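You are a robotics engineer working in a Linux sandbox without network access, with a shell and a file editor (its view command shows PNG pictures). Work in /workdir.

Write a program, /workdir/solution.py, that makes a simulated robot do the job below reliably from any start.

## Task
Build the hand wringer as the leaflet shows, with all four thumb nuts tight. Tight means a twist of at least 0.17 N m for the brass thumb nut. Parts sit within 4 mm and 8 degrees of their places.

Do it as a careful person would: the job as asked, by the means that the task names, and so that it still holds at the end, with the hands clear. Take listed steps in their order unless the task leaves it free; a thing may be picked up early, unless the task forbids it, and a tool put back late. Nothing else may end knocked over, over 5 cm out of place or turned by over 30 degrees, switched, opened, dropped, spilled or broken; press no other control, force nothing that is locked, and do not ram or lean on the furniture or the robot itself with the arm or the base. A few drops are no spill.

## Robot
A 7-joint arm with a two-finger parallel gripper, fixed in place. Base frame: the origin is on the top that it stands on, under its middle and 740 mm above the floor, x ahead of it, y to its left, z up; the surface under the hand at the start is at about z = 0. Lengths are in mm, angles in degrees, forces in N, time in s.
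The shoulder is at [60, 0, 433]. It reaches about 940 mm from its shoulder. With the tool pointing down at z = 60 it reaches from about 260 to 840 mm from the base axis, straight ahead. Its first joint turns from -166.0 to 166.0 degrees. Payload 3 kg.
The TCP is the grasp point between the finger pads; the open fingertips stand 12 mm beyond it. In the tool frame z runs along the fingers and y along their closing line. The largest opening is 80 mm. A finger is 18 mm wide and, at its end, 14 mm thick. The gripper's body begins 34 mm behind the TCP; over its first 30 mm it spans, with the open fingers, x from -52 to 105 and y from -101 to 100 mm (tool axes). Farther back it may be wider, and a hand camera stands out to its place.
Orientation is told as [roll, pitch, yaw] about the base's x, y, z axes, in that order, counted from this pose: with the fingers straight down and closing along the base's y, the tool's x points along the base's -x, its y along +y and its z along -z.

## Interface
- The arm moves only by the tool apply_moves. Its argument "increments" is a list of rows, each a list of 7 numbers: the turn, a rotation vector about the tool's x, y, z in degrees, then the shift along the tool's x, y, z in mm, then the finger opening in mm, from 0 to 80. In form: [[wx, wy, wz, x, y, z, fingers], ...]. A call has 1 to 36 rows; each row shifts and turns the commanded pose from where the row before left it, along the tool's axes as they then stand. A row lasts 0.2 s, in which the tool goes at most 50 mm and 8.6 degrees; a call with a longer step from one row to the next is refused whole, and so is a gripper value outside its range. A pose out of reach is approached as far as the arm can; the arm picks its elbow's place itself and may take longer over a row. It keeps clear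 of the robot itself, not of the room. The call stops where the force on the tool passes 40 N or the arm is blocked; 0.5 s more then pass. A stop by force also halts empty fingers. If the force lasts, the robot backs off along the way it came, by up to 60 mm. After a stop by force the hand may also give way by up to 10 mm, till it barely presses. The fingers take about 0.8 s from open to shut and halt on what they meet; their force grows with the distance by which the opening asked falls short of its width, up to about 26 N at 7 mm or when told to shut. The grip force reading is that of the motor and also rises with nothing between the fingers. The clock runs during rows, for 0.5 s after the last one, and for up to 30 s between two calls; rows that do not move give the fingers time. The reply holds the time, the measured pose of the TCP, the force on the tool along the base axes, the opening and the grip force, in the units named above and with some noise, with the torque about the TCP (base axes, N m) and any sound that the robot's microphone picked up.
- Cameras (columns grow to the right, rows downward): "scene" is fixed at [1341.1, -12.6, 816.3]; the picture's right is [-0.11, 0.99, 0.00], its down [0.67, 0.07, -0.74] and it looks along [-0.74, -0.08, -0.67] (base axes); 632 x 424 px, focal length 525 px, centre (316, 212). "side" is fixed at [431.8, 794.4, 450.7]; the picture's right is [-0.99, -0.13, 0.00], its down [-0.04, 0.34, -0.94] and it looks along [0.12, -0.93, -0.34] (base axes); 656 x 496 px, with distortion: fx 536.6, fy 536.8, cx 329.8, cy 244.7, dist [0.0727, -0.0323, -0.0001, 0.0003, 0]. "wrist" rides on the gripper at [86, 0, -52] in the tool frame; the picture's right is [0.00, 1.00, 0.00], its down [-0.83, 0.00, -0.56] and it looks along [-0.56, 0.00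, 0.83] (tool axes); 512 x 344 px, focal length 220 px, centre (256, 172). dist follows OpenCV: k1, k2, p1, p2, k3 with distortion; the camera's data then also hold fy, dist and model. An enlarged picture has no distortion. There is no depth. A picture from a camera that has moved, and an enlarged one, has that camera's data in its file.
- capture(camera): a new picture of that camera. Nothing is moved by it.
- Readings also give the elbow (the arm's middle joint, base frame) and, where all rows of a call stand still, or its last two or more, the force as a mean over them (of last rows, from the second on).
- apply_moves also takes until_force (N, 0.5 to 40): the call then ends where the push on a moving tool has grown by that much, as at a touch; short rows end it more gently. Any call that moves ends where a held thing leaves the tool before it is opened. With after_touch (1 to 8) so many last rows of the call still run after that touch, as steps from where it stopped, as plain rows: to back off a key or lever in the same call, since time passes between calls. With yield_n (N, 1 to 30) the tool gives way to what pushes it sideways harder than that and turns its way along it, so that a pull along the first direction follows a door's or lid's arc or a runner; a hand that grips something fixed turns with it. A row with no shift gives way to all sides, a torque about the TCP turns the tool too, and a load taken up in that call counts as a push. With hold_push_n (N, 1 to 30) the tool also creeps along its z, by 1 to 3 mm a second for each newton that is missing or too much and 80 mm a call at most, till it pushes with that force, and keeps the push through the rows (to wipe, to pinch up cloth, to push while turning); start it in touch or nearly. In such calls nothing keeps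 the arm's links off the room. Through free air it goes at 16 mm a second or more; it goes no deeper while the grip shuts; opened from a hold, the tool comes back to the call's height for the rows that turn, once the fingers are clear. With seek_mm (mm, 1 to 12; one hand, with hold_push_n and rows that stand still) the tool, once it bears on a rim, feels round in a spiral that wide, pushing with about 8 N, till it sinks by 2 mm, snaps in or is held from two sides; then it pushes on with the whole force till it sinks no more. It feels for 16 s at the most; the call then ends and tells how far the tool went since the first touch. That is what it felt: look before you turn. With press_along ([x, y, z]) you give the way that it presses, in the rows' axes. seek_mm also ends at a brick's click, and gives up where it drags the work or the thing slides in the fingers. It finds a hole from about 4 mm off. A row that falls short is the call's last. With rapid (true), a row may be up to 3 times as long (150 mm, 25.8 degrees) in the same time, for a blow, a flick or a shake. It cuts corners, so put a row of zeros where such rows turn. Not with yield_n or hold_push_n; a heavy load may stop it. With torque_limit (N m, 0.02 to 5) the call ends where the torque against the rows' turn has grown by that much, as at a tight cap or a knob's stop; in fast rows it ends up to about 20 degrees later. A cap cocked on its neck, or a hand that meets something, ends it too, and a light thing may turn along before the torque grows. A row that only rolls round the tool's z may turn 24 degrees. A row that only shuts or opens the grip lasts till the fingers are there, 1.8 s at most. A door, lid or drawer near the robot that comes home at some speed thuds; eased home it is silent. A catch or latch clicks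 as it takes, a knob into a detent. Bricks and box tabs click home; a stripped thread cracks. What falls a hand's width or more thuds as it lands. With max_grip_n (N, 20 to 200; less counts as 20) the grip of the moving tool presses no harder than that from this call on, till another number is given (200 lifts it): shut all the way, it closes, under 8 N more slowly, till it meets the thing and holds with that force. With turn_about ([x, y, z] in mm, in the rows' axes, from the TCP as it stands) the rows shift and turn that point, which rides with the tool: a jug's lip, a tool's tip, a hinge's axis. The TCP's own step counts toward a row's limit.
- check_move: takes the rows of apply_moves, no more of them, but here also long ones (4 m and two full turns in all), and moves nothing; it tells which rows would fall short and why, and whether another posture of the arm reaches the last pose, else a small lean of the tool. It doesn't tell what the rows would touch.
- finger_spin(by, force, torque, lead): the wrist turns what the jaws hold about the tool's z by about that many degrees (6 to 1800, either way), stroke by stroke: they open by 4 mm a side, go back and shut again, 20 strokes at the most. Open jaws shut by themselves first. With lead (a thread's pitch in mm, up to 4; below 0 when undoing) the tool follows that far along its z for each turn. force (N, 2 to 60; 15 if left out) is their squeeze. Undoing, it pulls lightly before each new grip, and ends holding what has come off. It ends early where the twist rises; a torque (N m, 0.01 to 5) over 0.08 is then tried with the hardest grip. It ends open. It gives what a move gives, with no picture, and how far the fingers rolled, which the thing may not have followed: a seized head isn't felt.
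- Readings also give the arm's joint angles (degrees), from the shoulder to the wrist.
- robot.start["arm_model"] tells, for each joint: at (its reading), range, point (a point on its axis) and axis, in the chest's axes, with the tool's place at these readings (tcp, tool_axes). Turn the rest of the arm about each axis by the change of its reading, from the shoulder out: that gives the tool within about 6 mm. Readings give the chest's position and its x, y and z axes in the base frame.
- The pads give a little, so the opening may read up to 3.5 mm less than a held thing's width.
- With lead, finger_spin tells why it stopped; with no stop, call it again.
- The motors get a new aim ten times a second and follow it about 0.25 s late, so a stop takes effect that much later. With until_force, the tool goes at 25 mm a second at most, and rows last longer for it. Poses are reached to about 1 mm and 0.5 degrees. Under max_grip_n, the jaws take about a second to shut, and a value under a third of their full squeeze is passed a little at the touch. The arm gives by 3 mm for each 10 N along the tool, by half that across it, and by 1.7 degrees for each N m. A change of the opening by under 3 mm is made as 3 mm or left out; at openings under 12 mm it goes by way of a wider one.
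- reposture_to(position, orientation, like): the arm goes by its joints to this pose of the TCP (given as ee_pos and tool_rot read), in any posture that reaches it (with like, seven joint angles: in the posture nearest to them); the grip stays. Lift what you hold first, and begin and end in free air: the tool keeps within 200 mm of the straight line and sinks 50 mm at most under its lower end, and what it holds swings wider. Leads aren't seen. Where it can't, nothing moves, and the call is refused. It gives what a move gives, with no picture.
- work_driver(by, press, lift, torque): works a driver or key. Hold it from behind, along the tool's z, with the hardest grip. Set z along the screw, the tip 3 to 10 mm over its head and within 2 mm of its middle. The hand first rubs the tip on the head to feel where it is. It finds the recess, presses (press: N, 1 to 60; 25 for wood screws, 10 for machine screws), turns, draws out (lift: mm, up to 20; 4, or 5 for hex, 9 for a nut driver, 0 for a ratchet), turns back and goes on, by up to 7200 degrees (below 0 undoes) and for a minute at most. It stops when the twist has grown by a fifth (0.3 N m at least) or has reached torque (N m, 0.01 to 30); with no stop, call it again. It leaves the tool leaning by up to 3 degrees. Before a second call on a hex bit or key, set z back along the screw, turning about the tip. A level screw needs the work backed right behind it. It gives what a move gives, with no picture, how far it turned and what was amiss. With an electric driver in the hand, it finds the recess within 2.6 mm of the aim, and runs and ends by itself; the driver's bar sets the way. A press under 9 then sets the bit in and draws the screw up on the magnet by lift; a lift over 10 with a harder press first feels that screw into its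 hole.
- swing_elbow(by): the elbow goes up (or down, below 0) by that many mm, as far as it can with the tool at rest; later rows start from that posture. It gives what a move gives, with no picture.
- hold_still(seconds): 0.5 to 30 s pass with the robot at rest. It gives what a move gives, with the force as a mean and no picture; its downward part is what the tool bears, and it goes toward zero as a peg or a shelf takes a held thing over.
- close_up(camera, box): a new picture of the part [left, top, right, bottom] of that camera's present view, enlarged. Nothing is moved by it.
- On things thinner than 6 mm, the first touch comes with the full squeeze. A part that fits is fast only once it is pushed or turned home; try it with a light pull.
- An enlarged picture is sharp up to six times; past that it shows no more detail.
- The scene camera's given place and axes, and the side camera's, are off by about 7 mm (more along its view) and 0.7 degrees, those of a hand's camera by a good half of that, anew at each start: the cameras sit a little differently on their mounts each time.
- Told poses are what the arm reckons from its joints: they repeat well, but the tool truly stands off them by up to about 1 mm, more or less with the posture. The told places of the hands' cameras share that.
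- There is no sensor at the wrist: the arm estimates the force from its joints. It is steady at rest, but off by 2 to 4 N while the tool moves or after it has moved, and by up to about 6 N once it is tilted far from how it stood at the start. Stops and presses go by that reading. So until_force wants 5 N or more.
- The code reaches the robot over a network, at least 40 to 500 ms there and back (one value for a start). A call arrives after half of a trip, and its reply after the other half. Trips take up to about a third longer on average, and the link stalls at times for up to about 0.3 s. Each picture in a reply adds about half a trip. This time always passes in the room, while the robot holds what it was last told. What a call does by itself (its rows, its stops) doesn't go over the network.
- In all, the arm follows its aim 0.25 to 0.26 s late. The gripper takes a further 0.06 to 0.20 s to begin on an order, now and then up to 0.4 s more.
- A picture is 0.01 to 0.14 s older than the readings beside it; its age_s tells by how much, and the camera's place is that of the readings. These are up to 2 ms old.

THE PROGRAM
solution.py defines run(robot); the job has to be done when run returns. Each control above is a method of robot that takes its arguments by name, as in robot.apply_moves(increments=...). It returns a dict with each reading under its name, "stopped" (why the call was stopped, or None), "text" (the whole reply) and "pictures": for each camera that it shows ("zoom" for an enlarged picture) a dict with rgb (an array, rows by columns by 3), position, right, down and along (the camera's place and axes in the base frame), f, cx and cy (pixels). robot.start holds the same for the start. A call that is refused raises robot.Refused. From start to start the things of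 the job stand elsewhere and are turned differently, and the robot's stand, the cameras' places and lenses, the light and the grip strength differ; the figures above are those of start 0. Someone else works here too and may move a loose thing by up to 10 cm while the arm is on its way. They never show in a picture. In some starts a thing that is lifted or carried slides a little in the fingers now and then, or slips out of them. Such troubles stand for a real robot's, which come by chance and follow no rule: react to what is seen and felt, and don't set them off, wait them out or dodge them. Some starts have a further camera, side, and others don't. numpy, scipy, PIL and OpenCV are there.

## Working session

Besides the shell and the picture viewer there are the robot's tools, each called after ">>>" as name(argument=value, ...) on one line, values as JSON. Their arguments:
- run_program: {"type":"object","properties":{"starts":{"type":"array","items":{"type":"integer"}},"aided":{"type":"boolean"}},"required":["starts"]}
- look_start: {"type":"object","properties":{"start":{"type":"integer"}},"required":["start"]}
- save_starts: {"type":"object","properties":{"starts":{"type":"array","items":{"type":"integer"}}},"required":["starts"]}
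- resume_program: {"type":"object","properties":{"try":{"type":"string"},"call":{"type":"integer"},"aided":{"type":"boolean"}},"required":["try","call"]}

Start 0 reads:
t: 0.0
ee_pos: [311.7, -303.8, 340.8]
tool_rot: [0.0, 0.1, 0.2]
wrist_force: [0.0, 0.0, 0.0]
wrist_torque: [0.0, 0.0, 0.0]
width: 80.0
gripper_force: 0.1
joint angles: [-50.3, -19.0, 0.0, 153.5, -0.1, 45.5, -50.5]
elbow: [43.9, 19.0, 759.1]
chest position: [0.1, 0.0, 433.1]
chest axes: [[1.0, 0.0, 0.0], [0.0, 1.0, 0.0], [0.0, 0.0, 1.0]]
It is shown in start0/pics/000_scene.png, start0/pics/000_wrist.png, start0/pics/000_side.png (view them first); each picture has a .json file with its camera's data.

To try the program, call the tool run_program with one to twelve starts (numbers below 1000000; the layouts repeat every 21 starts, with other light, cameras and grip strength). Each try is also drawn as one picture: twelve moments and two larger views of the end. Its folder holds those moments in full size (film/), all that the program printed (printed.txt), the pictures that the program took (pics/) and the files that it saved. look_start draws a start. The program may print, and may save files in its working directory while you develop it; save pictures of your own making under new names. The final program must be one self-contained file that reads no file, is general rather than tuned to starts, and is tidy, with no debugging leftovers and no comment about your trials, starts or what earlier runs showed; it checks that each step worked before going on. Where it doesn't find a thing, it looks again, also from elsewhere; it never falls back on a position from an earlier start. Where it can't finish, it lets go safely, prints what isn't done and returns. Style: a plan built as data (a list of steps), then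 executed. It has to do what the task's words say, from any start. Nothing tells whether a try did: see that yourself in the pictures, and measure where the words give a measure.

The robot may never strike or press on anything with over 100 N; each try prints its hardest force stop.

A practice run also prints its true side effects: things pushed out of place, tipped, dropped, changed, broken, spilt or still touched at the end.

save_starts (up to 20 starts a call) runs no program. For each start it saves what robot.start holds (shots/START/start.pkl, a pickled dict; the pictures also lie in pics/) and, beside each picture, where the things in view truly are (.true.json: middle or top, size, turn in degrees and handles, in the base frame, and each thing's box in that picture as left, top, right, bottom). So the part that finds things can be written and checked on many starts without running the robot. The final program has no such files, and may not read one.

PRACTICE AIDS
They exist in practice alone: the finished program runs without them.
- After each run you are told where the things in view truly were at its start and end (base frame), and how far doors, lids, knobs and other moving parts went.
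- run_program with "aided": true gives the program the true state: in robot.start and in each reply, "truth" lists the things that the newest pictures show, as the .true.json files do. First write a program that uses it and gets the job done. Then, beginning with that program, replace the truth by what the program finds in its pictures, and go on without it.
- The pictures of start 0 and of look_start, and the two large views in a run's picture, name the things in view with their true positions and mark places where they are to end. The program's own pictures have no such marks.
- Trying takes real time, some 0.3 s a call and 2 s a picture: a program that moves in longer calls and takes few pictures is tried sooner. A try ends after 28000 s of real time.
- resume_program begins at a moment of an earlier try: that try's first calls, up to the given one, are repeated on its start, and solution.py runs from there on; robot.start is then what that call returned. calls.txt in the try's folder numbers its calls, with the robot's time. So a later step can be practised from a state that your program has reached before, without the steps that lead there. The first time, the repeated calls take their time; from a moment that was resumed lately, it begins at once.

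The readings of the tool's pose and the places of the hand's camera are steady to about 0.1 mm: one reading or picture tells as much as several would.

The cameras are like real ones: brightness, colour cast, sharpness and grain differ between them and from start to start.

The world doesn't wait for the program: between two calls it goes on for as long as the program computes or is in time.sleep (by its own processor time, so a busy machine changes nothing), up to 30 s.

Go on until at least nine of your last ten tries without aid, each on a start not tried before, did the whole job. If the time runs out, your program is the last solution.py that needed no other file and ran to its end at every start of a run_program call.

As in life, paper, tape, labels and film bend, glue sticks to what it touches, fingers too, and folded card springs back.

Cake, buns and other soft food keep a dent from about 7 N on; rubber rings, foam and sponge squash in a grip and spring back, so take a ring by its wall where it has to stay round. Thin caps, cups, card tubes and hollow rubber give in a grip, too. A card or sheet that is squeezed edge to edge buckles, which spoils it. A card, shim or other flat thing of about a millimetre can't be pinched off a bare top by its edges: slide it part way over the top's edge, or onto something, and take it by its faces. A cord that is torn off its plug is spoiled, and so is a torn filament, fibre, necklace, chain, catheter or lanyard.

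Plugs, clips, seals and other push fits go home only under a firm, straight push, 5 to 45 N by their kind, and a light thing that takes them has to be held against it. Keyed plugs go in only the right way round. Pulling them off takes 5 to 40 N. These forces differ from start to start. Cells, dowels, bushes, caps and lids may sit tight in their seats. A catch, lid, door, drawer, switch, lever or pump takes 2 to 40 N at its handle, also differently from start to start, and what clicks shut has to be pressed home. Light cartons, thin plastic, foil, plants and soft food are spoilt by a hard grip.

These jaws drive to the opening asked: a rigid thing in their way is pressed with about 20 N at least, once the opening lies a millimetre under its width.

```bash
cd /workdir; ls -laR . | head -50; for f in start0/pics/*.json; do echo $f; cat $f; echo; done; nproc; free -g; python3 -c "import cv2, scipy, numpy; print(cv2.__version__, scipy.__version__, numpy.__version__)"
```

```text
.:
total 16
drwxr-xr-x  4 agent agent 4096 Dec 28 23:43 .
drwxr-xr-x 22 root  root  4096 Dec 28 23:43 ..
drwxr-xr-x  2 agent agent 4096 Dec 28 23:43 pics
drwxr-xr-x  3 agent agent 4096 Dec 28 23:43 start0

./pics:
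total 8
drwxr-xr-x 2 agent agent 4096 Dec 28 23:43 .
drwxr-xr-x 4 agent agent 4096 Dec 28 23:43 ..

./start0:
total 12
drwxr-xr-x 3 agent agent 4096 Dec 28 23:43 .
drwxr-xr-x 4 agent agent 4096 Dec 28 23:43 ..
drwxr-xr-x 2 agent agent 4096 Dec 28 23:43 pics

./start0/pics:
total 1240
drwxr-xr-x 2 agent agent   4096 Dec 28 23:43 .
drwxr-xr-x 3 agent agent   4096 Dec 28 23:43 ..
-rw-r--r-- 1 agent agent    195 Jan  1  1970 000_scene.json
-rw-r--r-- 1 agent agent 444835 Jan  1  1970 000_scene.png
-rw-r--r-- 1 agent agent    273 Jan  1  1970 000_side.json
-rw-r--r-- 1 agent agent 471075 Jan  1  1970 000_side.png
-rw-r--r-- 1 agent agent    192 Jan  1  1970 000_wrist.json
-rw-r--r-- 1 agent agent 325784 Jan  1  1970 000_wrist.png
start0/pics/000_scene.json
{"position": [1341.1, -12.6, 816.3], "right": [-0.1059, 0.9944, 0.0], "down": [0.6692, 0.0713, -0.7397], "along": [-0.7355, -0.0784, -0.673], "f": 524.8, "cx": 316.0, "cy": 212.0, "age_s": 0.048}
start0/pics/000_side.json
{"position": [431.8, 794.4, 450.7], "right": [-0.992, -0.1262, 0.0], "down": [-0.043, 0.3382, -0.9401], "along": [0.1186, -0.9326, -0.3409], "f": 536.6, "cx": 329.8, "cy": 244.7, "fy": 536.8, "dist": [0.0727, -0.0323, -0.0001, 0.0003, 0], "model": "radial", "age_s": 0.046}
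start0/pics/000_wrist.json
{"position": [226.1, -303.9, 393.6], "right": [-0.0037, 1.0, 0.0001], "down": [0.8274, 0.003, 0.5617], "along": [0.5617, 0.0022, -0.8274], "f": 220.5, "cx": 256.0, "cy": 172.0, "age_s": 0.033}
2
               total        used        free      shared  buff/cache   available
Mem:               3           0           3           0           0           3
Swap:              0           0           0
4.12.0 1.16.1 2.3.5
```

View /workdir/start0/pics/000_scene.png

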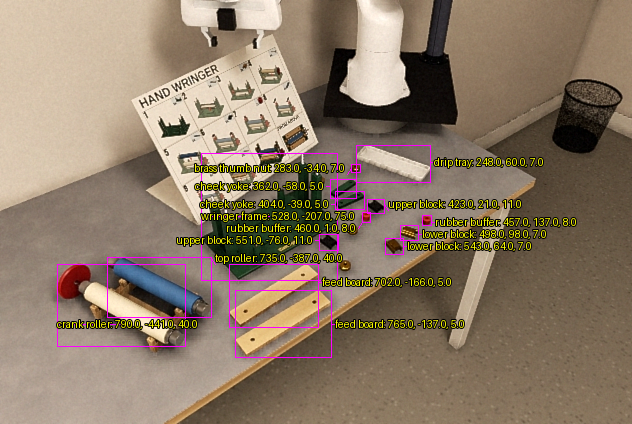

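View /workdir/start0/pics/000_wrist.png

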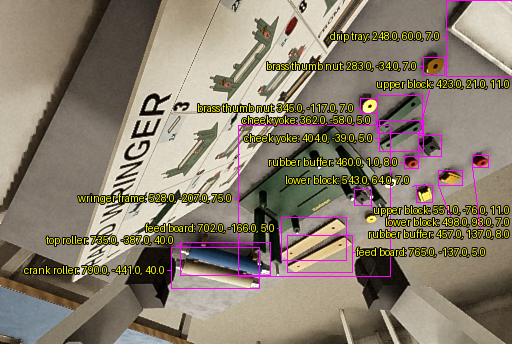

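View /workdir/start0/pics/000_side.png

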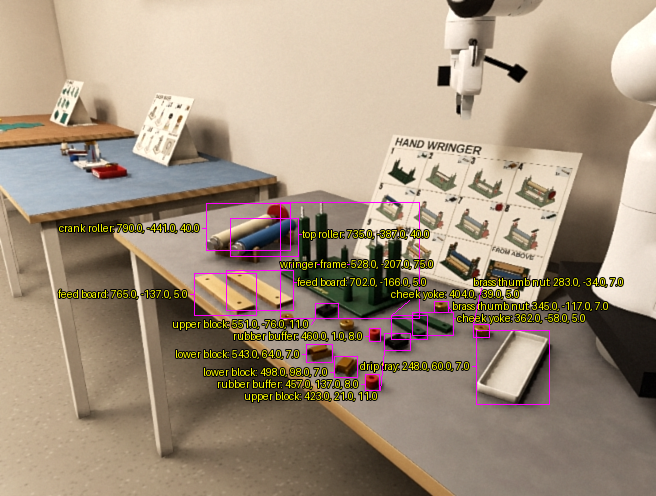

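>>> save_starts(starts=[0,1,2,3,4,5,6,7,8,9,10,11,12,13,14,15,16,17,18,19])

```text
shots/0: start.pkl, pics/000_scene.true.json, pics/000_wrist.true.json, pics/000_side.true.json
shots/1: start.pkl, pics/000_scene.true.json, pics/000_wrist.true.json, pics/000_side.true.json
shots/2: start.pkl, pics/000_scene.true.json, pics/000_wrist.true.json, pics/000_side.true.json
shots/3: start.pkl, pics/000_scene.true.json, pics/000_wrist.true.json, pics/000_side.true.json
shots/4: start.pkl, pics/000_scene.true.json, pics/000_wrist.true.json, pics/000_side.true.json
shots/5: start.pkl, pics/000_scene.true.json, pics/000_wrist.true.json, pics/000_side.true.json
shots/6: start.pkl, pics/000_scene.true.json, pics/000_wrist.true.json, pics/000_side.true.json
shots/7: start.pkl, pics/000_scene.true.json, pics/000_wrist.true.json, pics/000_side.true.json
shots/8: start.pkl, pics/000_scene.true.json, pics/000_wrist.true.json, pics/000_side.true.json
shots/9: start.pkl, pics/000_scene.true.json, pics/000_wrist.true.json, pics/000_side.true.json
shots/10: start.pkl, pics/000_scene.true.json, pics/000_wrist.true.json, pics/000_side.true.json
shots/11: start.pkl, pics/000_scene.true.json, pics/000_wrist.true.json, pics/000_side.true.json
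shots/12: start.pkl, pics/000_scene.true.json, pics/000_wrist.true.json, pics/000_side.true.json
shots/13: start.pkl, pics/000_scene.true.json, pics/000_wrist.true.json, pics/000_side.true.json
shots/14: start.pkl, pics/000_scene.true.json, pics/000_wrist.true.json, pics/000_side.true.json
shots/15: start.pkl, pics/000_scene.true.json, pics/000_wrist.true.json, pics/000_side.true.json
shots/16: start.pkl, pics/000_scene.true.json, pics/000_wrist.true.json, pics/000_side.true.json
shots/17: start.pkl, pics/000_scene.true.json, pics/000_wrist.true.json, pics/000_side.true.json
shots/18: start.pkl, pics/000_scene.true.json, pics/000_wrist.true.json, pics/000_side.true.json
shots/19: start.pkl, pics/000_scene.true.json, pics/000_wrist.true.json, pics/000_side.true.json
```

```bash
cd /workdir; cat > solution.py <<'EOF'
import numpy as np, pickle
from PIL import Image
def run(robot):
    s = robot.start
    for k,v in s.items():
        if k!='pictures': print(k, v)
    print(dir(robot))
    for i,(cam,box) in enumerate([('scene',[125,30,325,220]),('side',[360,125,590,300]),('side',[385,145,485,220]),('side',[475,150,575,225]),('side',[370,205,470,280]),('side',[460,210,560,285]),('scene',[190,145,350,285]),('scene',[310,140,440,280]),('scene',[45,245,220,360]),('side',[280,190,430,330])]):
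        r = robot.close_up(camera=cam, box=box)
        print(r['text'], {k:(v['rgb'].shape, v['f']) for k,v in r['pictures'].items()})
EOF
```

```text
(no output)
```

>>> run_program(starts=[0], aided=true)

```text
start 0: the program ran to its end; ended at 2 s after 10 calls; force stops 0; side effects: none; picture: runs/002_start0/film.png
truly, at the start (base frame, mm): wringer frame middle [528.0, -207.0, 75.0], turned 136.0 degrees; drip tray middle [248.0, 60.0, 7.0], turned -115.0 degrees; crank roller middle [790.0, -441.0, 40.0], turned -113.0 degrees; top roller middle [735.0, -387.0, 40.0], turned -113.0 degrees; lower block middle [543.0, 64.0, 7.0], turned 124.0 degrees; upper block middle [551.0, -76.0, 11.0], turned 141.0 degrees; rubber buffer middle [460.0, 1.0, 8.0], turned 165.0 degrees; cheek yoke middle [404.0, -39.0, 5.0], turned -140.0 degrees; feed board middle [765.0, -137.0, 5.0], turned 134.0 degrees; lower block middle [498.0, 98.0, 7.0], turned 161.0 degrees; upper block middle [423.0, 21.0, 11.0], turned 136.0 degrees; rubber buffer middle [457.0, 137.0, 8.0], turned 136.0 degrees; cheek yoke middle [362.0, -58.0, 5.0], turned -129.0 degrees; feed board middle [702.0, -166.0, 5.0], turned 137.0 degrees; brass thumb nut middle [345.0, -117.0, 7.0], turned 149.0 degrees; brass thumb nut middle [283.0, -34.0, 7.0], turned 125.0 degrees
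truly, at the end (base frame, mm): wringer frame middle [528.0, -207.0, 75.0], turned 136.0 degrees; drip tray middle [248.0, 60.0, 7.0], turned -115.0 degrees; crank roller middle [790.0, -441.0, 40.0], turned -113.0 degrees; top roller middle [735.0, -387.0, 40.0], turned -113.0 degrees; lower block middle [543.0, 64.0, 7.0], turned 124.0 degrees; upper block middle [551.0, -76.0, 11.0], turned 141.0 degrees; rubber buffer middle [460.0, 1.0, 8.0], turned 165.0 degrees; cheek yoke middle [404.0, -39.0, 5.0], turned -140.0 degrees; feed board middle [765.0, -137.0, 5.0], turned 134.0 degrees; lower block middle [498.0, 98.0, 7.0], turned 161.0 degrees; upper block middle [423.0, 21.0, 11.0], turned 136.0 degrees; rubber buffer middle [457.0, 137.0, 8.0], turned 136.0 degrees; cheek yoke middle [362.0, -58.0, 5.0], turned -129.0 degrees; feed board middle [702.0, -166.0, 5.0], turned 137.0 degrees; brass thumb nut middle [345.0, -117.0, 7.0], turned 149.0 degrees; brass thumb nut middle [283.0, -34.0, 7.0], turned 125.0 degrees
e', 'centre': [362.0, -58.0, 5.0], 'size': [18.0, 72.0, 10.0], 'yaw': -129.0, 'tilt': 0, 'foot_top_z': [0.0, 10.0]}, {'name': 'feed board', 'centre': [702.0, -166.0, 5.0], 'size': [190.0, 38.0, 10.0], 'yaw': 137.0, 'tilt': 0, 'foot_top_z': [0.0, 10.0]}, {'name': 'brass thumb nut', 'centre': [345.0, -117.0, 7.0], 'size': [23.0, 23.0, 14.0], 'yaw': 149.0, 'tilt': 0, 'foot_top_z': [0.0, 14.0]}, {'name': 'brass thumb nut', 'centre': [283.0, -34.0, 7.0], 'size': [23.0, 23.0, 14.0], 'yaw': 125.0, 'tilt': 0, 'foot_top_z': [0.0, 14.0]}]
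arm_model {'at': [-50.31, -18.98, -0.02, 153.54, -0.11, 45.5, -50.5], 'range': [[-164.0, 164.0], [-99.0, 99.0], [-164.0, 164.0], [6.0, 174.0], [-164.0, 164.0], [-33.0, 179.0], [-209.0, 119.0]], 'point': [[60.0, 0.0, 0.0], [60.0, 0.0, 0.0], [-5.6, 79.1, 298.9], [44.2, 19.0, 325.7], [255.8, -236.1, 115.0], [255.8, -236.1, 115.0], [311.9, -303.8, 8.0]], 'axis': [[0.0, 0.0, 1.0], [0.7695, 0.6387, 0.0], [-0.2077, 0.2502, 0.9456], [0.7697, 0.6384, 0.0001], [0.4549, -0.5484, -0.7016], [0.7689, 0.6394, -0.0012], [-0.0016, 0.0, -1.0]], 'slides': [False, False, False, False, False, False, False], 'tcp': [311.8, -303.8, -92.0], 'tool_axes': [[-1.0, -0.0043, 0.0016], [-0.0043, 1.0, 0.0], [-0.0016, 0.0, -1.0]]}
['Refused', '__class__', '__delattr__', '__dict__', '__dir__', '__doc__', '__eq__', '__firstlineno__', '__format__', '__ge__', '__getattr__', '__getattribute__', '__getstate__', '__gt__', '__hash__', '__init__', '__init_subclass__', '__le__', '__lt__', '__module__', '__ne__', '__new__', '__reduce__', '__reduce_ex__', '__repr__', '__setattr__', '__sizeof__', '__static_attributes__', '__str__', '__subclasshook__', '__weakref__', '_answer', '_n', 'start']
2.23 times; it has an f, cx and cy of its own {'zoom': ((424, 632, 3), 1171.2)}
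2.88 times; it has an f, cx and cy of its own {'zoom': ((502, 656, 3), 1543.3)}
6.61 times; it has an f, cx and cy of its own {'zoom': ((502, 656, 3), 3546.7)}
6.72 times; it has an f, cx and cy of its own {'zoom': ((502, 656, 3), 3604.6)}
6.60 times; it has an f, cx and cy of its own {'zoom': ((502, 656, 3), 3543.8)}
6.71 times; it has an f, cx and cy of its own {'zoom': ((502, 656, 3), 3601.6)}
3.03 times; it has an f, cx and cy of its own {'zoom': ((424, 632, 3), 1589.4)}
3.03 times; it has an f, cx and cy of its own {'zoom': ((424, 632, 3), 1589.4)}
3.61 times; it has an f, cx and cy of its own {'zoom': ((424, 632, 3), 1895.3)}
3.59 times; it has an f, cx and cy of its own {'zoom': ((502, 656, 3), 1926.2)}
```

```bash
cd /workdir; ls -R runs | head -60; cat runs/002_start0/printed.txt | cut -c1-6000; cat runs/002_start0/calls.txt; ls shots/1 shots/1/pics; cat shots/0/pics/000_scene.true.json
```

```text
runs:
002_start0

runs/002_start0:
calls.txt
film
film.png
pics
printed.txt
solution.py

runs/002_start0/film:
00_0s.png
01_0s.png
02_0s.png
03_0s.png
04_0s.png
05_0s.png
06_2s.png
07_2s.png
08_2s.png
09_2s.png
10_2s.png
11_2s.png

runs/002_start0/pics:
000_scene.json
000_scene.png
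000_side.json
000_side.png
000_wrist.json
000_wrist.png
001_zoom.json
001_zoom.png
002_zoom.json
002_zoom.png
003_zoom.json
003_zoom.png
004_zoom.json
004_zoom.png
005_zoom.json
005_zoom.png
006_zoom.json
006_zoom.png
007_zoom.json
007_zoom.png
008_zoom.json
008_zoom.png
009_zoom.json
009_zoom.png
010_zoom.json
010_zoom.png
stopped None
text t: 0.0
ee_pos: [311.7, -303.8, 340.8]
tool_rot: [0.0, 0.1, 0.2]
wrist_force: [0.0, 0.0, 0.0]
wrist_torque: [0.0, 0.0, 0.0]
width: 80.0
gripper_force: 0.1
joint angles: [-50.3, -19.0, 0.0, 153.5, -0.1, 45.5, -50.5]
elbow: [43.9, 19.0, 759.1]
chest position: [0.1, 0.0, 433.1]
chest axes: [[1.0, 0.0, 0.0], [0.0, 1.0, 0.0], [0.0, 0.0, 1.0]]
t 0.0
ee_pos [311.7, -303.8, 340.8]
tool_rot [0.0, 0.1, 0.2]
wrist_force [0.0, 0.0, 0.0]
wrist_torque [0.0, 0.0, 0.0]
width 80.0
gripper_force 0.1
joint angles [-50.3, -19.0, 0.0, 153.5, -0.1, 45.5, -50.5]
elbow [43.9, 19.0, 759.1]
chest position [0.1, 0.0, 433.1]
chest axes [[1.0, 0.0, 0.0], [0.0, 1.0, 0.0], [0.0, 0.0, 1.0]]
truth [{'name': 'wringer frame', 'centre': [528.0, -207.0, 75.0], 'size': [264.0, 150.0, 150.0], 'yaw': 136.0, 'tilt': 0, 'foot_top_z': [0.0, 150.0]}, {'name': 'drip tray', 'centre': [248.0, 60.0, 7.0], 'size': [184.0, 56.0, 14.0], 'yaw': -115.0, 'tilt': 0, 'foot_top_z': [0.0, 14.0]}, {'name': 'crank roller', 'centre': [790.0, -441.0, 40.0], 'size': [295.0, 72.0, 72.0], 'yaw': -113.0, 'tilt': 0, 'foot_top_z': [4.0, 76.0]}, {'name': 'top roller', 'centre': [735.0, -387.0, 40.0], 'size': [238.0, 36.0, 36.0], 'yaw': -113.0, 'tilt': 0, 'foot_top_z': [22.0, 58.0]}, {'name': 'lower block', 'centre': [543.0, 64.0, 7.0], 'size': [23.0, 34.0, 14.0], 'yaw': 124.0, 'tilt': 0, 'foot_top_z': [0.0, 14.0]}, {'name': 'upper block', 'centre': [551.0, -76.0, 11.0], 'size': [23.0, 34.0, 22.0], 'yaw':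 141.0, 'tilt': 0, 'foot_top_z': [0.0, 22.0]}, {'name': 'rubber buffer', 'centre': [460.0, 1.0, 8.0], 'size': [18.0, 18.0, 16.0], 'yaw': 165.0, 'tilt': 0, 'foot_top_z': [0.0, 16.0]}, {'name': 'cheek yoke', 'centre': [404.0, -39.0, 5.0], 'size': [18.0, 72.0, 10.0], 'yaw': -140.0, 'tilt': 0, 'foot_top_z': [0.0, 10.0]}, {'name': 'feed board', 'centre': [765.0, -137.0, 5.0], 'size': [190.0, 38.0, 10.0], 'yaw': 134.0, 'tilt': 0, 'foot_top_z': [0.0, 10.0]}, {'name': 'lower block', 'centre': [498.0, 98.0, 7.0], 'size': [23.0, 34.0, 14.0], 'yaw': 161.0, 'tilt': 0, 'foot_top_z': [0.0, 14.0]}, {'name': 'upper block', 'centre': [423.0, 21.0, 11.0], 'size': [23.0, 34.0, 22.0], 'yaw': 136.0, 'tilt': 0, 'foot_top_z': [0.0, 22.0]}, {'name': 'rubber buffer', 'centre': [457.0, 137.0, 8.0], 'size': [18.0, 18.0, 16.0], 'yaw': 136.0, 'tilt': 0, 'foot_top_z': [0.0, 16.0]}, {'name': 'cheek yoke', 'centre': [362.0, -58.0, 5.0], 'size': [18.0, 72.0, 10.0], 'yaw': -129.0, 'tilt': 0, 'foot_top_z': [0.0, 10.0]}, {'name': 'feed board', 'centre': [702.0, -166.0, 5.0], 'size': [190.0, 38.0, 10.0], 'yaw': 137.0, 'tilt': 0, 'foot_top_z': [0.0, 10.0]}, {'name': 'brass thumb nut', 'centre': [345.0, -117.0, 7.0], 'size': [23.0, 23.0, 14.0], 'yaw': 149.0, 'tilt': 0, 'foot_top_z': [0.0, 14.0]}, {'name': 'brass thumb nut', 'centre': [283.0, -34.0, 7.0], 'size': [23.0, 23.0, 14.0], 'yaw': 125.0, 'tilt': 0, 'foot_top_z': [0.0, 14.0]}]
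arm_model {'at': [-50.31, -18.98, -0.02, 153.54, -0.11, 45.5, -50.5], 'range': [[-164.0, 164.0], [-99.0, 99.0], [-164.0, 164.0], [6.0, 174.0], [-164.0, 164.0], [-33.0, 179.0], [-209.0, 119.0]], 'point': [[60.0, 0.0, 0.0], [60.0, 0.0, 0.0], [-5.6, 79.1, 298.9], [44.2, 19.0, 325.7], [255.8, -236.1, 115.0], [255.8, -236.1, 115.0], [311.9, -303.8, 8.0]], 'axis': [[0.0, 0.0, 1.0], [0.7695, 0.6387, 0.0], [-0.2077, 0.2502, 0.9456], [0.7697, 0.6384, 0.0001], [0.4549, -0.5484, -0.7016], [0.7689, 0.6394, -0.0012], [-0.0016, 0.0, -1.0]], 'slides': [False, False, False, False, False, False, False], 'tcp': [311.8, -303.8, -92.0], 'tool_axes': [[-1.0, -0.0043, 0.0016], [-0.0043, 1.0, 0.0], [-0.0016, 0.0, -1.0]]}
['Refused', '__class__', '__delattr__', '__dict__', '__dir__', '__doc__', '__eq__', '__firstlineno__', '__format__', '__ge__', '__getattr__', '__getattribute__', '__getstate__', '__gt__', '__hash__', '__init__', '__init_subclass__', '__le__', '__lt__', '__module__', '__ne__', '__new__', '__reduce__', '__reduce_ex__', '__repr__', '__setattr__', '__sizeof__', '__static_attributes__', '__str__', '__subclasshook__', '__weakref__', '_answer', '_n', 'start']
2.23 times; it has an f, cx and cy of its own {'zoom': ((424, 632, 3), 1171.2)}
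2.88 times; it has an f, cx and cy of its own {'zoom': ((502, 656, 3), 1543.3)}
6.61 times; it has an f, cx and cy of its own {'zoom': ((502, 656, 3), 3546.7)}
6.72 times; it has an f, cx and cy of its own {'zoom': ((502, 656, 3), 3604.6)}
6.60 times; it has an f, cx and cy of its own {'zoom': ((502, 656, 3), 3543.8)}
6.71 times; it has an f, cx and cy of its own {'zoom': ((502, 656, 3), 3601.6)}
3.03 times; it has an f, cx and cy of its own {'zoom': ((424, 632, 3), 1589.4)}
3.03 times; it has an f, cx and cy of its own {'zoom': ((424, 632, 3), 1589.4)}
3.61 times; it has an f, cx and cy of its own {'zoom': ((424, 632, 3), 1895.3)}
3.59 times; it has an f, cx and cy of its own {'zoom': ((502, 656, 3), 1926.2)}
1 0.1 s close_up
2 0.3 s close_up
3 0.5 s close_up
4 0.7 s close_up
5 1.0 s close_up
6 1.2 s close_up
7 1.4 s close_up
8 1.7 s close_up
9 1.9 s close_up
10 2.1 s close_up
shots/1:
pics
start.pkl

shots/1/pics:
000_scene.json
000_scene.png
000_scene.true.json
000_side.json
000_side.png
000_side.true.json
000_wrist.json
000_wrist.png
000_wrist.true.json
{"time_s": 0.0, "things": [{"name": "wringer frame", "centre": [528.0, -207.0, 75.0], "size": [264.0, 150.0, 150.0], "yaw": 136.0, "tilt": 0, "foot_top_z": [0.0, 150.0], "box": [201, 153, 337, 280]}, {"name": "drip tray", "centre": [248.0, 60.0, 7.0], "size": [184.0, 56.0, 14.0], "yaw": -115.0, "tilt": 0, "foot_top_z": [0.0, 14.0], "box": [356, 145, 430, 182]}, {"name": "crank roller", "centre": [790.0, -441.0, 40.0], "size": [295.0, 72.0, 72.0], "yaw": -113.0, "tilt": 0, "foot_top_z": [4.0, 76.0], "box": [57, 264, 185, 346]}, {"name": "top roller", "centre": [735.0, -387.0, 40.0], "size": [238.0, 36.0, 36.0], "yaw": -113.0, "tilt": 0, "foot_top_z": [22.0, 58.0], "box": [107, 257, 211, 317]}, {"name": "lower block", "centre":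 [543.0, 64.0, 7.0], "size": [23.0, 34.0, 14.0], "yaw": 124.0, "tilt": 0, "foot_top_z": [0.0, 14.0], "box": [385, 238, 403, 254]}, {"name": "upper block", "centre": [551.0, -76.0, 11.0], "size": [23.0, 34.0, 22.0], "yaw": 141.0, "tilt": 0, "foot_top_z": [0.0, 22.0], "box": [319, 234, 338, 250]}, {"name": "rubber buffer", "centre": [460.0, 1.0, 8.0], "size": [18.0, 18.0, 16.0], "yaw": 165.0, "tilt": 0, "foot_top_z": [0.0, 16.0], "box": [362, 212, 370, 222]}, {"name": "cheek yoke", "centre": [404.0, -39.0, 5.0], "size": [18.0, 72.0, 10.0], "yaw": -140.0, "tilt": 0, "foot_top_z": [0.0, 10.0], "box": [335, 191, 364, 209]}, {"name": "feed board", "centre": [765.0, -137.0, 5.0], "size": [190.0, 38.0, 10.0], "yaw": 134.0, "tilt": 0, "foot_top_z": [0.0, 10.0], "box": [235, 290, 331, 357]}, {"name": "lower block", "centre": [498.0, 98.0, 7.0], "size": [23.0, 34.0, 14.0], "yaw": 161.0, "tilt": 0, "foot_top_z": [0.0, 14.0], "box": [400, 225, 418, 240]}, {"name": "upper block", "centre": [423.0, 21.0, 11.0], "size": [23.0, 34.0, 22.0], "yaw": 136.0, "tilt": 0, "foot_top_z": [0.0, 22.0], "box": [367, 199, 384, 213]}, {"name": "rubber buffer", "centre": [457.0, 137.0, 8.0], "size": [18.0, 18.0, 16.0], "yaw": 136.0, "tilt": 0, "foot_top_z": [0.0, 16.0], "box": [422, 215, 431, 225]}, {"name": "cheek yoke", "centre": [362.0, -58.0, 5.0], "size": [18.0, 72.0, 10.0], "yaw": -129.0, "tilt": 0, "foot_top_z": [0.0, 10.0], "box": [330, 179, 356, 198]}, {"name": "feed board", "centre": [702.0, -166.0, 5.0], "size": [190.0, 38.0, 10.0], "yaw": 137.0, "tilt": 0, "foot_top_z": [0.0, 10.0], "box": [229, 264, 318, 327]}, {"name": "brass thumb nut", "centre": [345.0, -117.0, 7.0], "size": [23.0, 23.0, 14.0], "yaw": 149.0, "tilt": 0, "foot_top_z": [0.0, 14.0]}, {"name": "brass thumb nut", "centre": [283.0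, -34.0, 7.0], "size": [23.0, 23.0, 14.0], "yaw": 125.0, "tilt": 0, "foot_top_z": [0.0, 14.0], "box": [351, 164, 360, 172]}]}
```

View /workdir/runs/002_start0/pics/002_zoom.png

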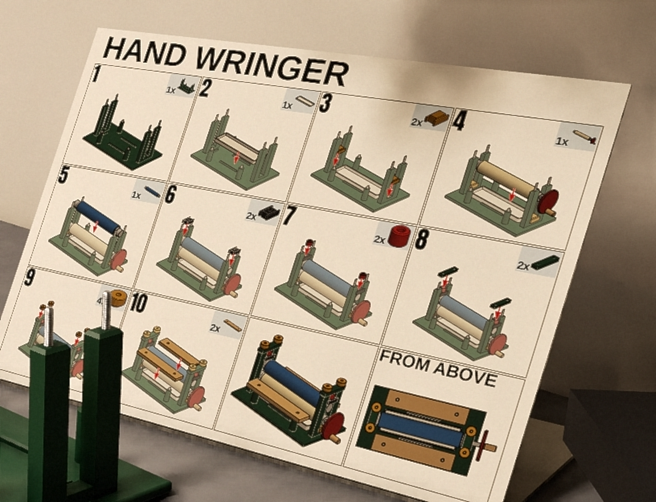

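View /workdir/runs/002_start0/pics/003_zoom.png

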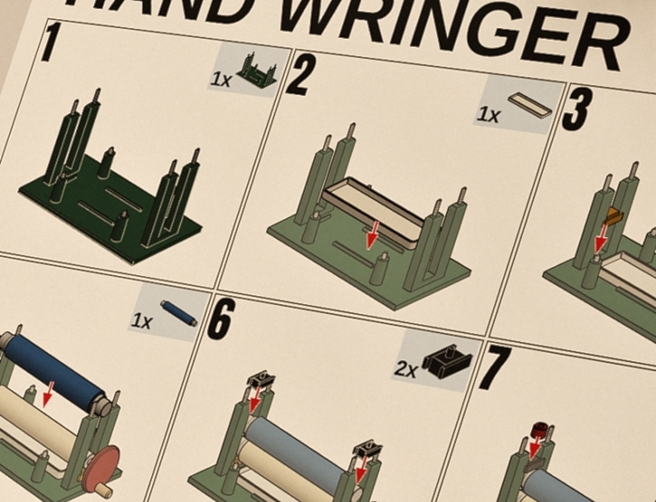

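View /workdir/runs/002_start0/pics/007_zoom.png

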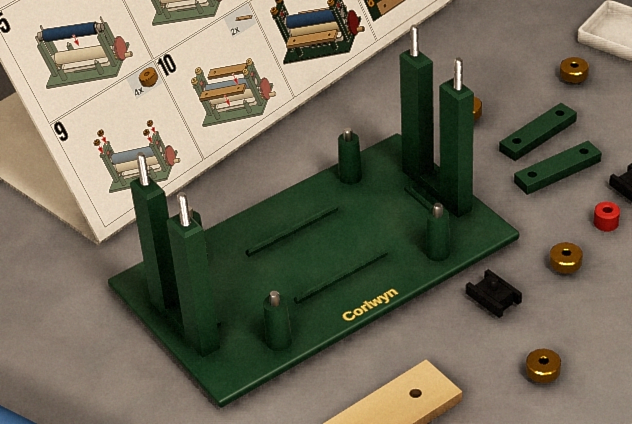

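View /workdir/runs/002_start0/pics/008_zoom.png

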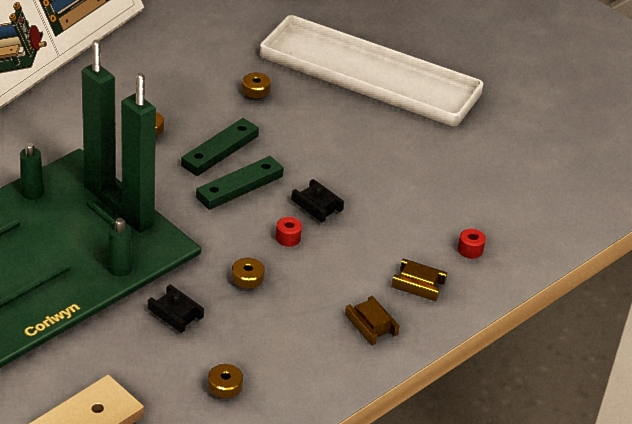

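View /workdir/runs/002_start0/pics/010_zoom.png

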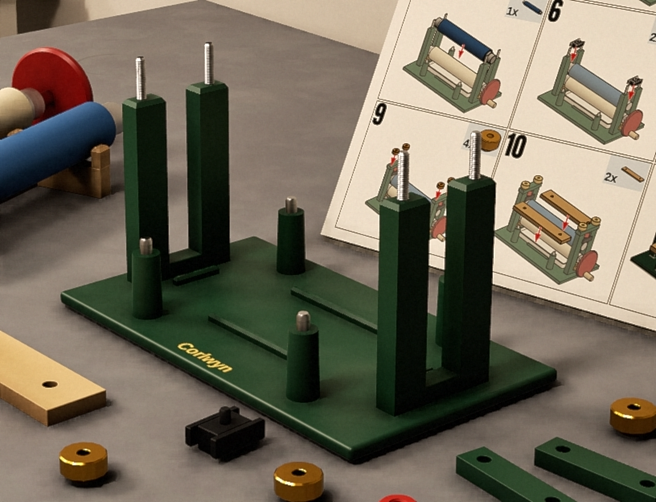

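View /workdir/runs/002_start0/pics/009_zoom.png

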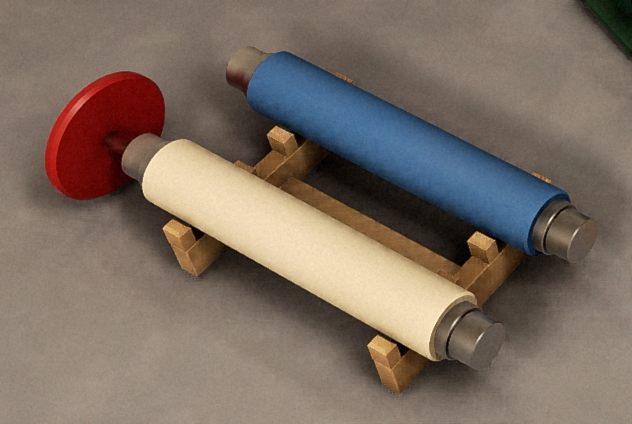

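```bash
cd /workdir; cat > mont.py <<'EOF'
import sys, cv2, numpy as np
def mont(files, out, cols=3, scale=1.0):
    ims=[cv2.imread(f) if isinstance(f,str) else f for f in files]
    ims=[cv2.resize(i,None,fx=scale,fy=scale,interpolation=cv2.INTER_AREA if scale<1 else cv2.INTER_CUBIC) for i in ims]
    h=max(i.shape[0] for i in ims); w=max(i.shape[1] for i in ims)
    rows=(len(ims)+cols-1)//cols
    M=np.zeros((rows*h,cols*w,3),np.uint8)
    for k,i in enumerate(ims):
        M[k//cols*h:k//cols*h+i.shape[0],k%cols*w:k%cols*w+i.shape[1]]=i
    cv2.imwrite(out,M)
if __name__=='__main__':
    mont(sys.argv[4:], sys.argv[1], int(sys.argv[2]), float(sys.argv[3]))
EOF
mkdir -p v; python3 mont.py v/a.png 3 1 shots/{1,2,3,4,5,6,7,8,9}/pics/000_scene.png; python3 mont.py v/b.png 3 1 shots/{10,11,12,13,14,15,16,17,18}/pics/000_scene.png
python3 - <<'EOF'
import pickle, json, numpy as np
for s in range(20):
    d=pickle.load(open(f'shots/{s}/start.pkl','rb'))
    th={}
    for c in d['pictures']:
        for t in json.load(open(f'shots/{s}/pics/000_{c}.true.json'))['things']:
            th[(t['name'],tuple(t['centre']))]=t
    print(s, d['ee_pos'], d['tool_rot'], d['joint angles'], d['chest position'], [(c,p['rgb'].shape[:2],p['f'],p['position']) for c,p in d['pictures'].items()], len(th))
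    print('   ', '; '.join(f"{t['name']} {t['centre'][:2]} {t['yaw']}" for t in th.values() if t['name'] in('wringer frame','crank roller','top roller','drip tray','feed board')))
    print('   ', set((t['name'],tuple(t['size']),t['centre'][2]) for t in th.values()) if s<4 else '')
EOF
```

```text
0 [311.7, -303.8, 340.8] [0.0, 0.1, 0.2] [-50.3, -19.0, 0.0, 153.5, -0.1, 45.5, -50.5] [0.1, 0.0, 433.1] [('scene', (424, 632), 524.8, array([1341.1,  -12.6,  816.3])), ('wrist', (344, 512), 220.5, array([ 226.1, -303.9,  393.6])), ('side', (496, 656), 536.6, array([431.8, 794.4, 450.7]))] 16
    wringer frame [528.0, -207.0] 136.0; drip tray [248.0, 60.0] -115.0; crank roller [790.0, -441.0] -113.0; top roller [735.0, -387.0] -113.0; feed board [765.0, -137.0] 134.0; feed board [702.0, -166.0] 137.0
    {('wringer frame', (264.0, 150.0, 150.0), 75.0), ('drip tray', (184.0, 56.0, 14.0), 7.0), ('lower block', (23.0, 34.0, 14.0), 7.0), ('brass thumb nut', (23.0, 23.0, 14.0), 7.0), ('crank roller', (295.0, 72.0, 72.0), 40.0), ('cheek yoke', (18.0, 72.0, 10.0), 5.0), ('top roller', (238.0, 36.0, 36.0), 40.0), ('upper block', (23.0, 34.0, 22.0), 11.0), ('feed board', (190.0, 38.0, 10.0), 5.0), ('rubber buffer', (18.0, 18.0, 16.0), 8.0)}
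1 [481.6, -90.5, 283.9] [0.0, 0.0, -0.1] [28.2, -7.0, -41.2, 149.7, -7.9, 35.8, -6.3] [0.0, 0.0, 433.0] [('scene', (424, 632), 450.3, array([-87.1, 700.4, 715.1])), ('wrist', (344, 512), 220.5, array([395. , -90.9, 336.3])), ('side', (496, 656), 552.2, array([1166.6,  803.4,  424.2]))] 16
    wringer frame [524.0, 206.0] 178.0; drip tray [133.0, 321.0] -83.0; crank roller [839.0, 275.0] -94.0; top roller [769.0, 309.0] -94.0; feed board [580.0, 412.0] -179.0; feed board [602.0, 336.0] -178.0
    {('wringer frame', (264.0, 150.0, 150.0), 75.0), ('drip tray', (184.0, 56.0, 14.0), 7.0), ('lower block', (23.0, 34.0, 14.0), 7.0), ('brass thumb nut', (23.0, 23.0, 14.0), 7.0), ('crank roller', (295.0, 72.0, 72.0), 40.0), ('cheek yoke', (18.0, 72.0, 10.0), 5.0), ('top roller', (238.0, 36.0, 36.0), 40.0), ('upper block', (23.0, 34.0, 22.0), 11.0), ('feed board', (190.0, 38.0, 10.0), 5.0), ('rubber buffer', (18.0, 18.0, 16.0), 8.0)}
2 [331.5, 354.3, 281.5] [0.0, 0.0, 0.0] [50.6, -2.7, 1.9, 147.1, 0.2, 35.6, 52.3] [0.0, 0.0, 432.9] [('scene', (424, 632), 465.7, array([1137.4,  487.4,  744.8])), ('wrist', (344, 512), 220.5, array([245.4, 353.7, 334.2])), ('side', (496, 656), 550.0, array([-242.5,  872.7,  334.3]))] 16
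    wringer frame [476.0, 167.0] -173.0; drip tray [76.0, 277.0] -106.0; crank roller [789.0, 153.0] -75.0; top roller [712.0, 162.0] -75.0; feed board [521.0, 372.0] -172.0; feed board [550.0, 299.0] 180.0
    {('wringer frame', (264.0, 150.0, 150.0), 75.0), ('drip tray', (184.0, 56.0, 14.0), 7.0), ('lower block', (23.0, 34.0, 14.0), 7.0), ('brass thumb nut', (23.0, 23.0, 14.0), 7.0), ('crank roller', (295.0, 72.0, 72.0), 40.0), ('cheek yoke', (18.0, 72.0, 10.0), 5.0), ('top roller', (238.0, 36.0, 36.0), 40.0), ('upper block', (23.0, 34.0, 22.0), 11.0), ('feed board', (190.0, 38.0, 10.0), 5.0), ('rubber buffer', (18.0, 18.0, 16.0), 8.0)}
3 [508.2, 235.7, 310.3] [0.1, 0.0, -0.1] [27.9, 2.8, -0.2, 134.7, 0.1, 42.5, 27.8] [-0.0, -0.0, 433.0] [('scene', (424, 632), 483.8, array([-307.6,  501.5,  622.6])), ('wrist', (344, 512), 220.5, array([421.8, 236.2, 362.9])), ('side', (496, 656), 663.6, array([-378.1, 1168.4,  539.3]))] 16
    wringer frame [472.0, 164.0] 176.0; drip tray [98.0, 281.0] -79.0; crank roller [798.0, 149.0] -79.0; top roller [722.0, 163.0] -79.0; feed board [559.0, 384.0] -178.0; feed board [568.0, 309.0] 170.0
    {('wringer frame', (264.0, 150.0, 150.0), 75.0), ('drip tray', (184.0, 56.0, 14.0), 7.0), ('lower block', (23.0, 34.0, 14.0), 7.0), ('brass thumb nut', (23.0, 23.0, 14.0), 7.0), ('crank roller', (295.0, 72.0, 72.0), 40.0), ('cheek yoke', (18.0, 72.0, 10.0), 5.0), ('top roller', (238.0, 36.0, 36.0), 40.0), ('upper block', (23.0, 34.0, 22.0), 11.0), ('feed board', (190.0, 38.0, 10.0), 5.0), ('rubber buffer', (18.0, 18.0, 16.0), 8.0)}
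4 [402.3, -308.2, 297.7] [0.0, 0.0, 0.1] [-41.8, -2.6, -0.2, 143.9, 0.1, 38.7, -42.2] [-0.1, -0.0, 432.9] [('scene', (424, 632), 518.4, array([435.8, 584.9, 794.3])), ('wrist', (344, 512), 220.5, array([ 316.5, -308.5,  350. ])), ('side', (496, 656), 663.6, array([ 353.4, 1118.8,  479.5]))] 16
    wringer frame [496.0, -270.0] 142.0; drip tray [214.0, 83.0] -133.0; crank roller [706.0, -459.0] -143.0; top roller [686.0, -384.0] -143.0; feed board [687.0, -143.0] 134.0; feed board [603.0, -183.0] 131.0
    
5 [409.0, 134.3, 359.4] [0.0, 0.0, 0.1] [18.1, -25.0, 3.1, 155.7, 1.7, 49.3, 19.7] [0.0, 0.0, 433.2] [('scene', (424, 632), 423.4, array([1159.6, -549. ,  788.9])), ('wrist', (344, 512), 220.5, array([323.4, 134. , 411.9])), ('side', (496, 656), 663.6, array([ 378.8, 1124. ,  562.9]))] 16
    wringer frame [530.0, -250.0] 122.0; drip tray [244.0, 76.0] -115.0; crank roller [807.0, -414.0] -133.0; top roller [774.0, -344.0] -133.0; feed board [743.0, -162.0] 131.0; feed board [700.0, -210.0] 134.0
    
6 [556.8, 20.2, 263.3] [0.0, 0.0, 0.0] [-1.7, 7.0, 4.0, 137.8, -0.8, 35.2, 2.9] [-0.0, 0.0, 433.0] [('scene', (424, 632), 582.5, array([-33.5, 520. , 766.5])), ('wrist', (344, 512), 220.5, array([470.7,  19.6, 315.9])), ('side', (496, 656), 663.6, array([1565.6,  707.2,  603.8]))] 16
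    wringer frame [517.0, -85.0] -179.0; drip tray [180.0, -123.0] -80.0; crank roller [881.0, -106.0] -99.0; top roller [815.0, -67.0] -99.0; feed board [603.0, 114.0] 174.0; feed board [640.0, 41.0] -174.0
    
7 [469.3, 124.0, 336.9] [0.0, -0.1, 0.0] [14.6, -12.7, 2.3, 148.1, 0.7, 44.5, 16.3] [-0.0, -0.0, 432.9] [('scene', (424, 632), 582.5, array([1753.6, -217.1,  841.6])), ('wrist', (344, 512), 220.5, array([383.5, 124. , 389.1])), ('side', (496, 656), 598.5, array([152.9, 668.3, 494.7]))] 16
    wringer frame [541.0, -266.0] 148.0; drip tray [242.0, 63.0] -142.0; crank roller [763.0, -510.0] -128.0; top roller [724.0, -443.0] -128.0; feed board [742.0, -136.0] 134.0; feed board [719.0, -234.0] 139.0
    
8 [410.0, -205.6, 298.1] [0.0, 0.0, -0.2] [-29.6, -11.4, -0.9, 153.8, -0.2, 37.6, -30.1] [-0.0, 0.2, 432.9] [('scene', (424, 632), 526.2, array([435.4, 493.8, 890.6])), ('wrist', (344, 512), 220.5, array([ 323.7, -204.7,  350.7])), ('side', (496, 656), 663.6, array([ 12.5, 930.6, 658.3]))] 16
    wringer frame [556.0, -266.0] 134.0; drip tray [249.0, 47.0] -128.0; crank roller [757.0, -488.0] -144.0; top roller [737.0, -413.0] -144.0; feed board [740.0, -151.0] 133.0; feed board [707.0, -229.0] 128.0
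    
9 [624.5, 247.2, 263.9] [0.0, 0.1, -0.1] [23.9, 23.6, -0.3, 112.3, 0.2, 44.1, 23.6] [0.1, -0.0, 432.8] [('scene', (424, 632), 456.7, array([1195.8, -500.6,  868.1])), ('wrist', (344, 512), 220.5, array([537.7, 247.8, 316.4])), ('side', (496, 656), 571.9, array([334.9, 698.1, 570.9]))] 16
    wringer frame [539.0, -217.0] 130.0; drip tray [257.0, 42.0] -116.0; crank roller [779.0, -488.0] -118.0; top roller [729.0, -429.0] -118.0; feed board [703.0, -127.0] 137.0; feed board [671.0, -177.0] 135.0
    
10 [103.1, 379.1, 343.2] [0.0, 0.0, 0.0] [77.1, -21.8, 6.7, 155.6, 3.5, 46.2, 80.8] [-0.0, -0.1, 433.1] [('scene', (424, 632), 524.5, array([ 11.3, 902.3, 673.2])), ('wrist', (344, 512), 220.5, array([ 17. , 378.7, 395.5])), ('side', (496, 656), 579.8, array([1264.9,  640.9,  347.4]))] 16
    wringer frame [536.0, 163.0] -168.0; drip tray [102.0, 287.0] -97.0; crank roller [799.0, 191.0] -97.0; top roller [731.0, 228.0] -97.0; feed board [528.0, 381.0] 174.0; feed board [553.0, 305.0] -178.0
    
11 [472.4, -111.4, 302.6] [-0.1, 0.0, 0.1] [24.5, -11.1, -40.7, 149.6, -11.5, 39.3, -6.8] [0.1, 0.0, 433.2] [('scene', (424, 632), 525.4, array([178.4, 486.2, 781.9])), ('wrist', (344, 512), 220.5, array([ 386.1, -111.1,  355.1])), ('side', (496, 656), 663.6, array([ 333.6, 1089.2,  518. ]))] 16
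    wringer frame [478.0, -249.0] 127.0; drip tray [265.0, 131.0] -125.0; crank roller [683.0, -517.0] -137.0; top roller [654.0, -445.0] -137.0; feed board [646.0, -121.0] 132.0; feed board [597.0, -181.0] 133.0
    
12 [363.5, -421.0, 297.5] [-0.1, 0.0, 0.2] [-52.5, 6.0, -1.7, 132.7, 0.2, 41.2, -54.5] [-0.0, 0.1, 432.9] [('scene', (424, 632), 582.5, array([141.9, 893.3, 836.2])), ('wrist', (344, 512), 220.5, array([ 277.2, -420.3,  350.1])), ('side', (496, 656), 627.5, array([1365.4, -407.5,  422.9]))] 16
    wringer frame [439.0, -237.0] 125.0; drip tray [256.0, 130.0] -118.0; crank roller [776.0, -416.0] -133.0; top roller [742.0, -346.0] -133.0; feed board [658.0, -131.0] 124.0; feed board [600.0, -177.0] 135.0
    
13 [298.5, -382.0, 302.1] [0.1, 0.0, -0.1] [-56.9, -4.8, -1.2, 145.6, -0.1, 39.3, -57.9] [-0.1, 0.0, 433.0] [('scene', (424, 632), 582.5, array([1499.5, -416.9, 1070.3])), ('wrist', (344, 512), 220.5, array([ 212.5, -382.5,  354.7])), ('side', (496, 656), 663.6, array([ 228.2, 1073. ,  525.9]))] 16
    wringer frame [574.0, -268.0] 131.0; drip tray [243.0, 91.0] -148.0; crank roller [796.0, -449.0] -120.0; top roller [748.0, -389.0] -120.0; feed board [744.0, -125.0] 134.0; feed board [659.0, -160.0] 135.0
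    
14 [348.7, 433.8, 301.2] [0.0, 0.0, 0.0] [54.2, 6.0, 2.2, 132.1, -0.3, 41.9, 56.6] [-0.0, -0.0, 432.9] [('scene', (424, 632), 582.5, array([1128.6,  844.4,  659.8])), ('wrist', (344, 512), 220.5, array([262.7, 434. , 353.9])), ('side', (496, 656), 583.3, array([-310.7,  762.6,  353.5]))] 16
    wringer frame [557.0, 204.0] 174.0; drip tray [130.0, 330.0] -65.0; crank roller [862.0, 180.0] -73.0; top roller [784.0, 187.0] -73.0; feed board [655.0, 423.0] -176.0; feed board [615.0, 344.0] 175.0
    
15 [332.6, -290.5, 363.0] [0.0, 0.0, 0.0] [-46.9, -20.7, 0.1, 151.4, 0.1, 49.3, -46.8] [-0.0, -0.1, 432.9] [('scene', (424, 632), 582.5, array([736.1, 693.7, 695.6])), ('wrist', (344, 512), 220.5, array([ 246.8, -290.2,  415.4])), ('side', (496, 656), 663.6, array([ 900.2, 1497.8,  684. ]))] 16
    wringer frame [566.0, -245.0] 136.0; drip tray [222.0, -5.0] -116.0; crank roller [800.0, -413.0] -140.0; top roller [775.0, -340.0] -140.0; feed board [719.0, -137.0] 139.0; feed board [671.0, -177.0] 135.0
    
16 [473.7, -144.3, 360.6] [0.0, 0.0, 0.0] [18.7, -16.7, -37.7, 144.4, -13.4, 49.7, -9.1] [-0.0, -0.1, 432.8] [('scene', (424, 632), 557.6, array([355.1, 612.2, 650.5])), ('wrist', (344, 512), 220.5, array([ 386.9, -144.7,  413.1])), ('side', (496, 656), 663.6, array([1671. , -707.9,  550.6]))] 16
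    wringer frame [496.0, -332.0] 136.0; drip tray [256.0, 83.0] -120.0; crank roller [701.0, -567.0] -148.0; top roller [688.0, -491.0] -148.0; feed board [666.0, -191.0] 133.0; feed board [631.0, -293.0] 128.0
    
17 [490.3, 270.4, 268.6] [0.0, 0.0, 0.1] [31.9, 7.8, 0.2, 135.6, -0.1, 36.6, 32.1] [-0.2, 0.1, 432.9] [('scene', (424, 632), 562.3, array([1354.2,  -70.6,  682. ])), ('wrist', (344, 512), 220.5, array([404.1, 270.8, 321.2])), ('side', (496, 656), 663.6, array([2096.8,  114.6,  835.7]))] 16
    wringer frame [479.0, -265.0] 131.0; drip tray [213.0, 130.0] -139.0; crank roller [739.0, -436.0] -106.0; top roller [678.0, -389.0] -106.0; feed board [645.0, -118.0] 140.0; feed board [607.0, -178.0] 138.0
    
18 [418.8, -282.2, 342.1] [0.0, 0.0, 0.1] [-38.2, -8.4, 0.0, 142.6, 0.0, 45.8, -38.3] [-0.1, -0.2, 433.0] [('scene', (424, 632), 568.3, array([520.4, 723.8, 656. ])), ('wrist', (344, 512), 220.5, array([ 332.4, -282. ,  394.5])), ('side', (496, 656), 654.8, array([1461.7, -330.2,  387.6]))] 16
    wringer frame [515.0, -249.0] 136.0; drip tray [213.0, 110.0] -129.0; crank roller [746.0, -444.0] -125.0; top roller [703.0, -379.0] -125.0; feed board [680.0, -126.0] 134.0; feed board [591.0, -150.0] 129.0
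    
19 [626.3, 243.0, 278.9] [0.0, 0.0, 0.0] [22.1, 22.2, 1.2, 112.1, -0.6, 45.8, 23.6] [-0.1, -0.0, 433.1] [('scene', (424, 632), 582.5, array([-186.9,  911.1, 1126. ])), ('wrist', (344, 512), 220.5, array([539.2, 242.7, 331.4])), ('side', (496, 656), 644.8, array([1273.4,  807.9,  319.3]))] 16
    wringer frame [571.0, 215.0] 170.0; drip tray [115.0, 286.0] -114.0; crank roller [851.0, 256.0] -84.0; top roller [776.0, 277.0] -84.0; feed board [564.0, 425.0] -176.0; feed board [602.0, 355.0] -177.0
    
```

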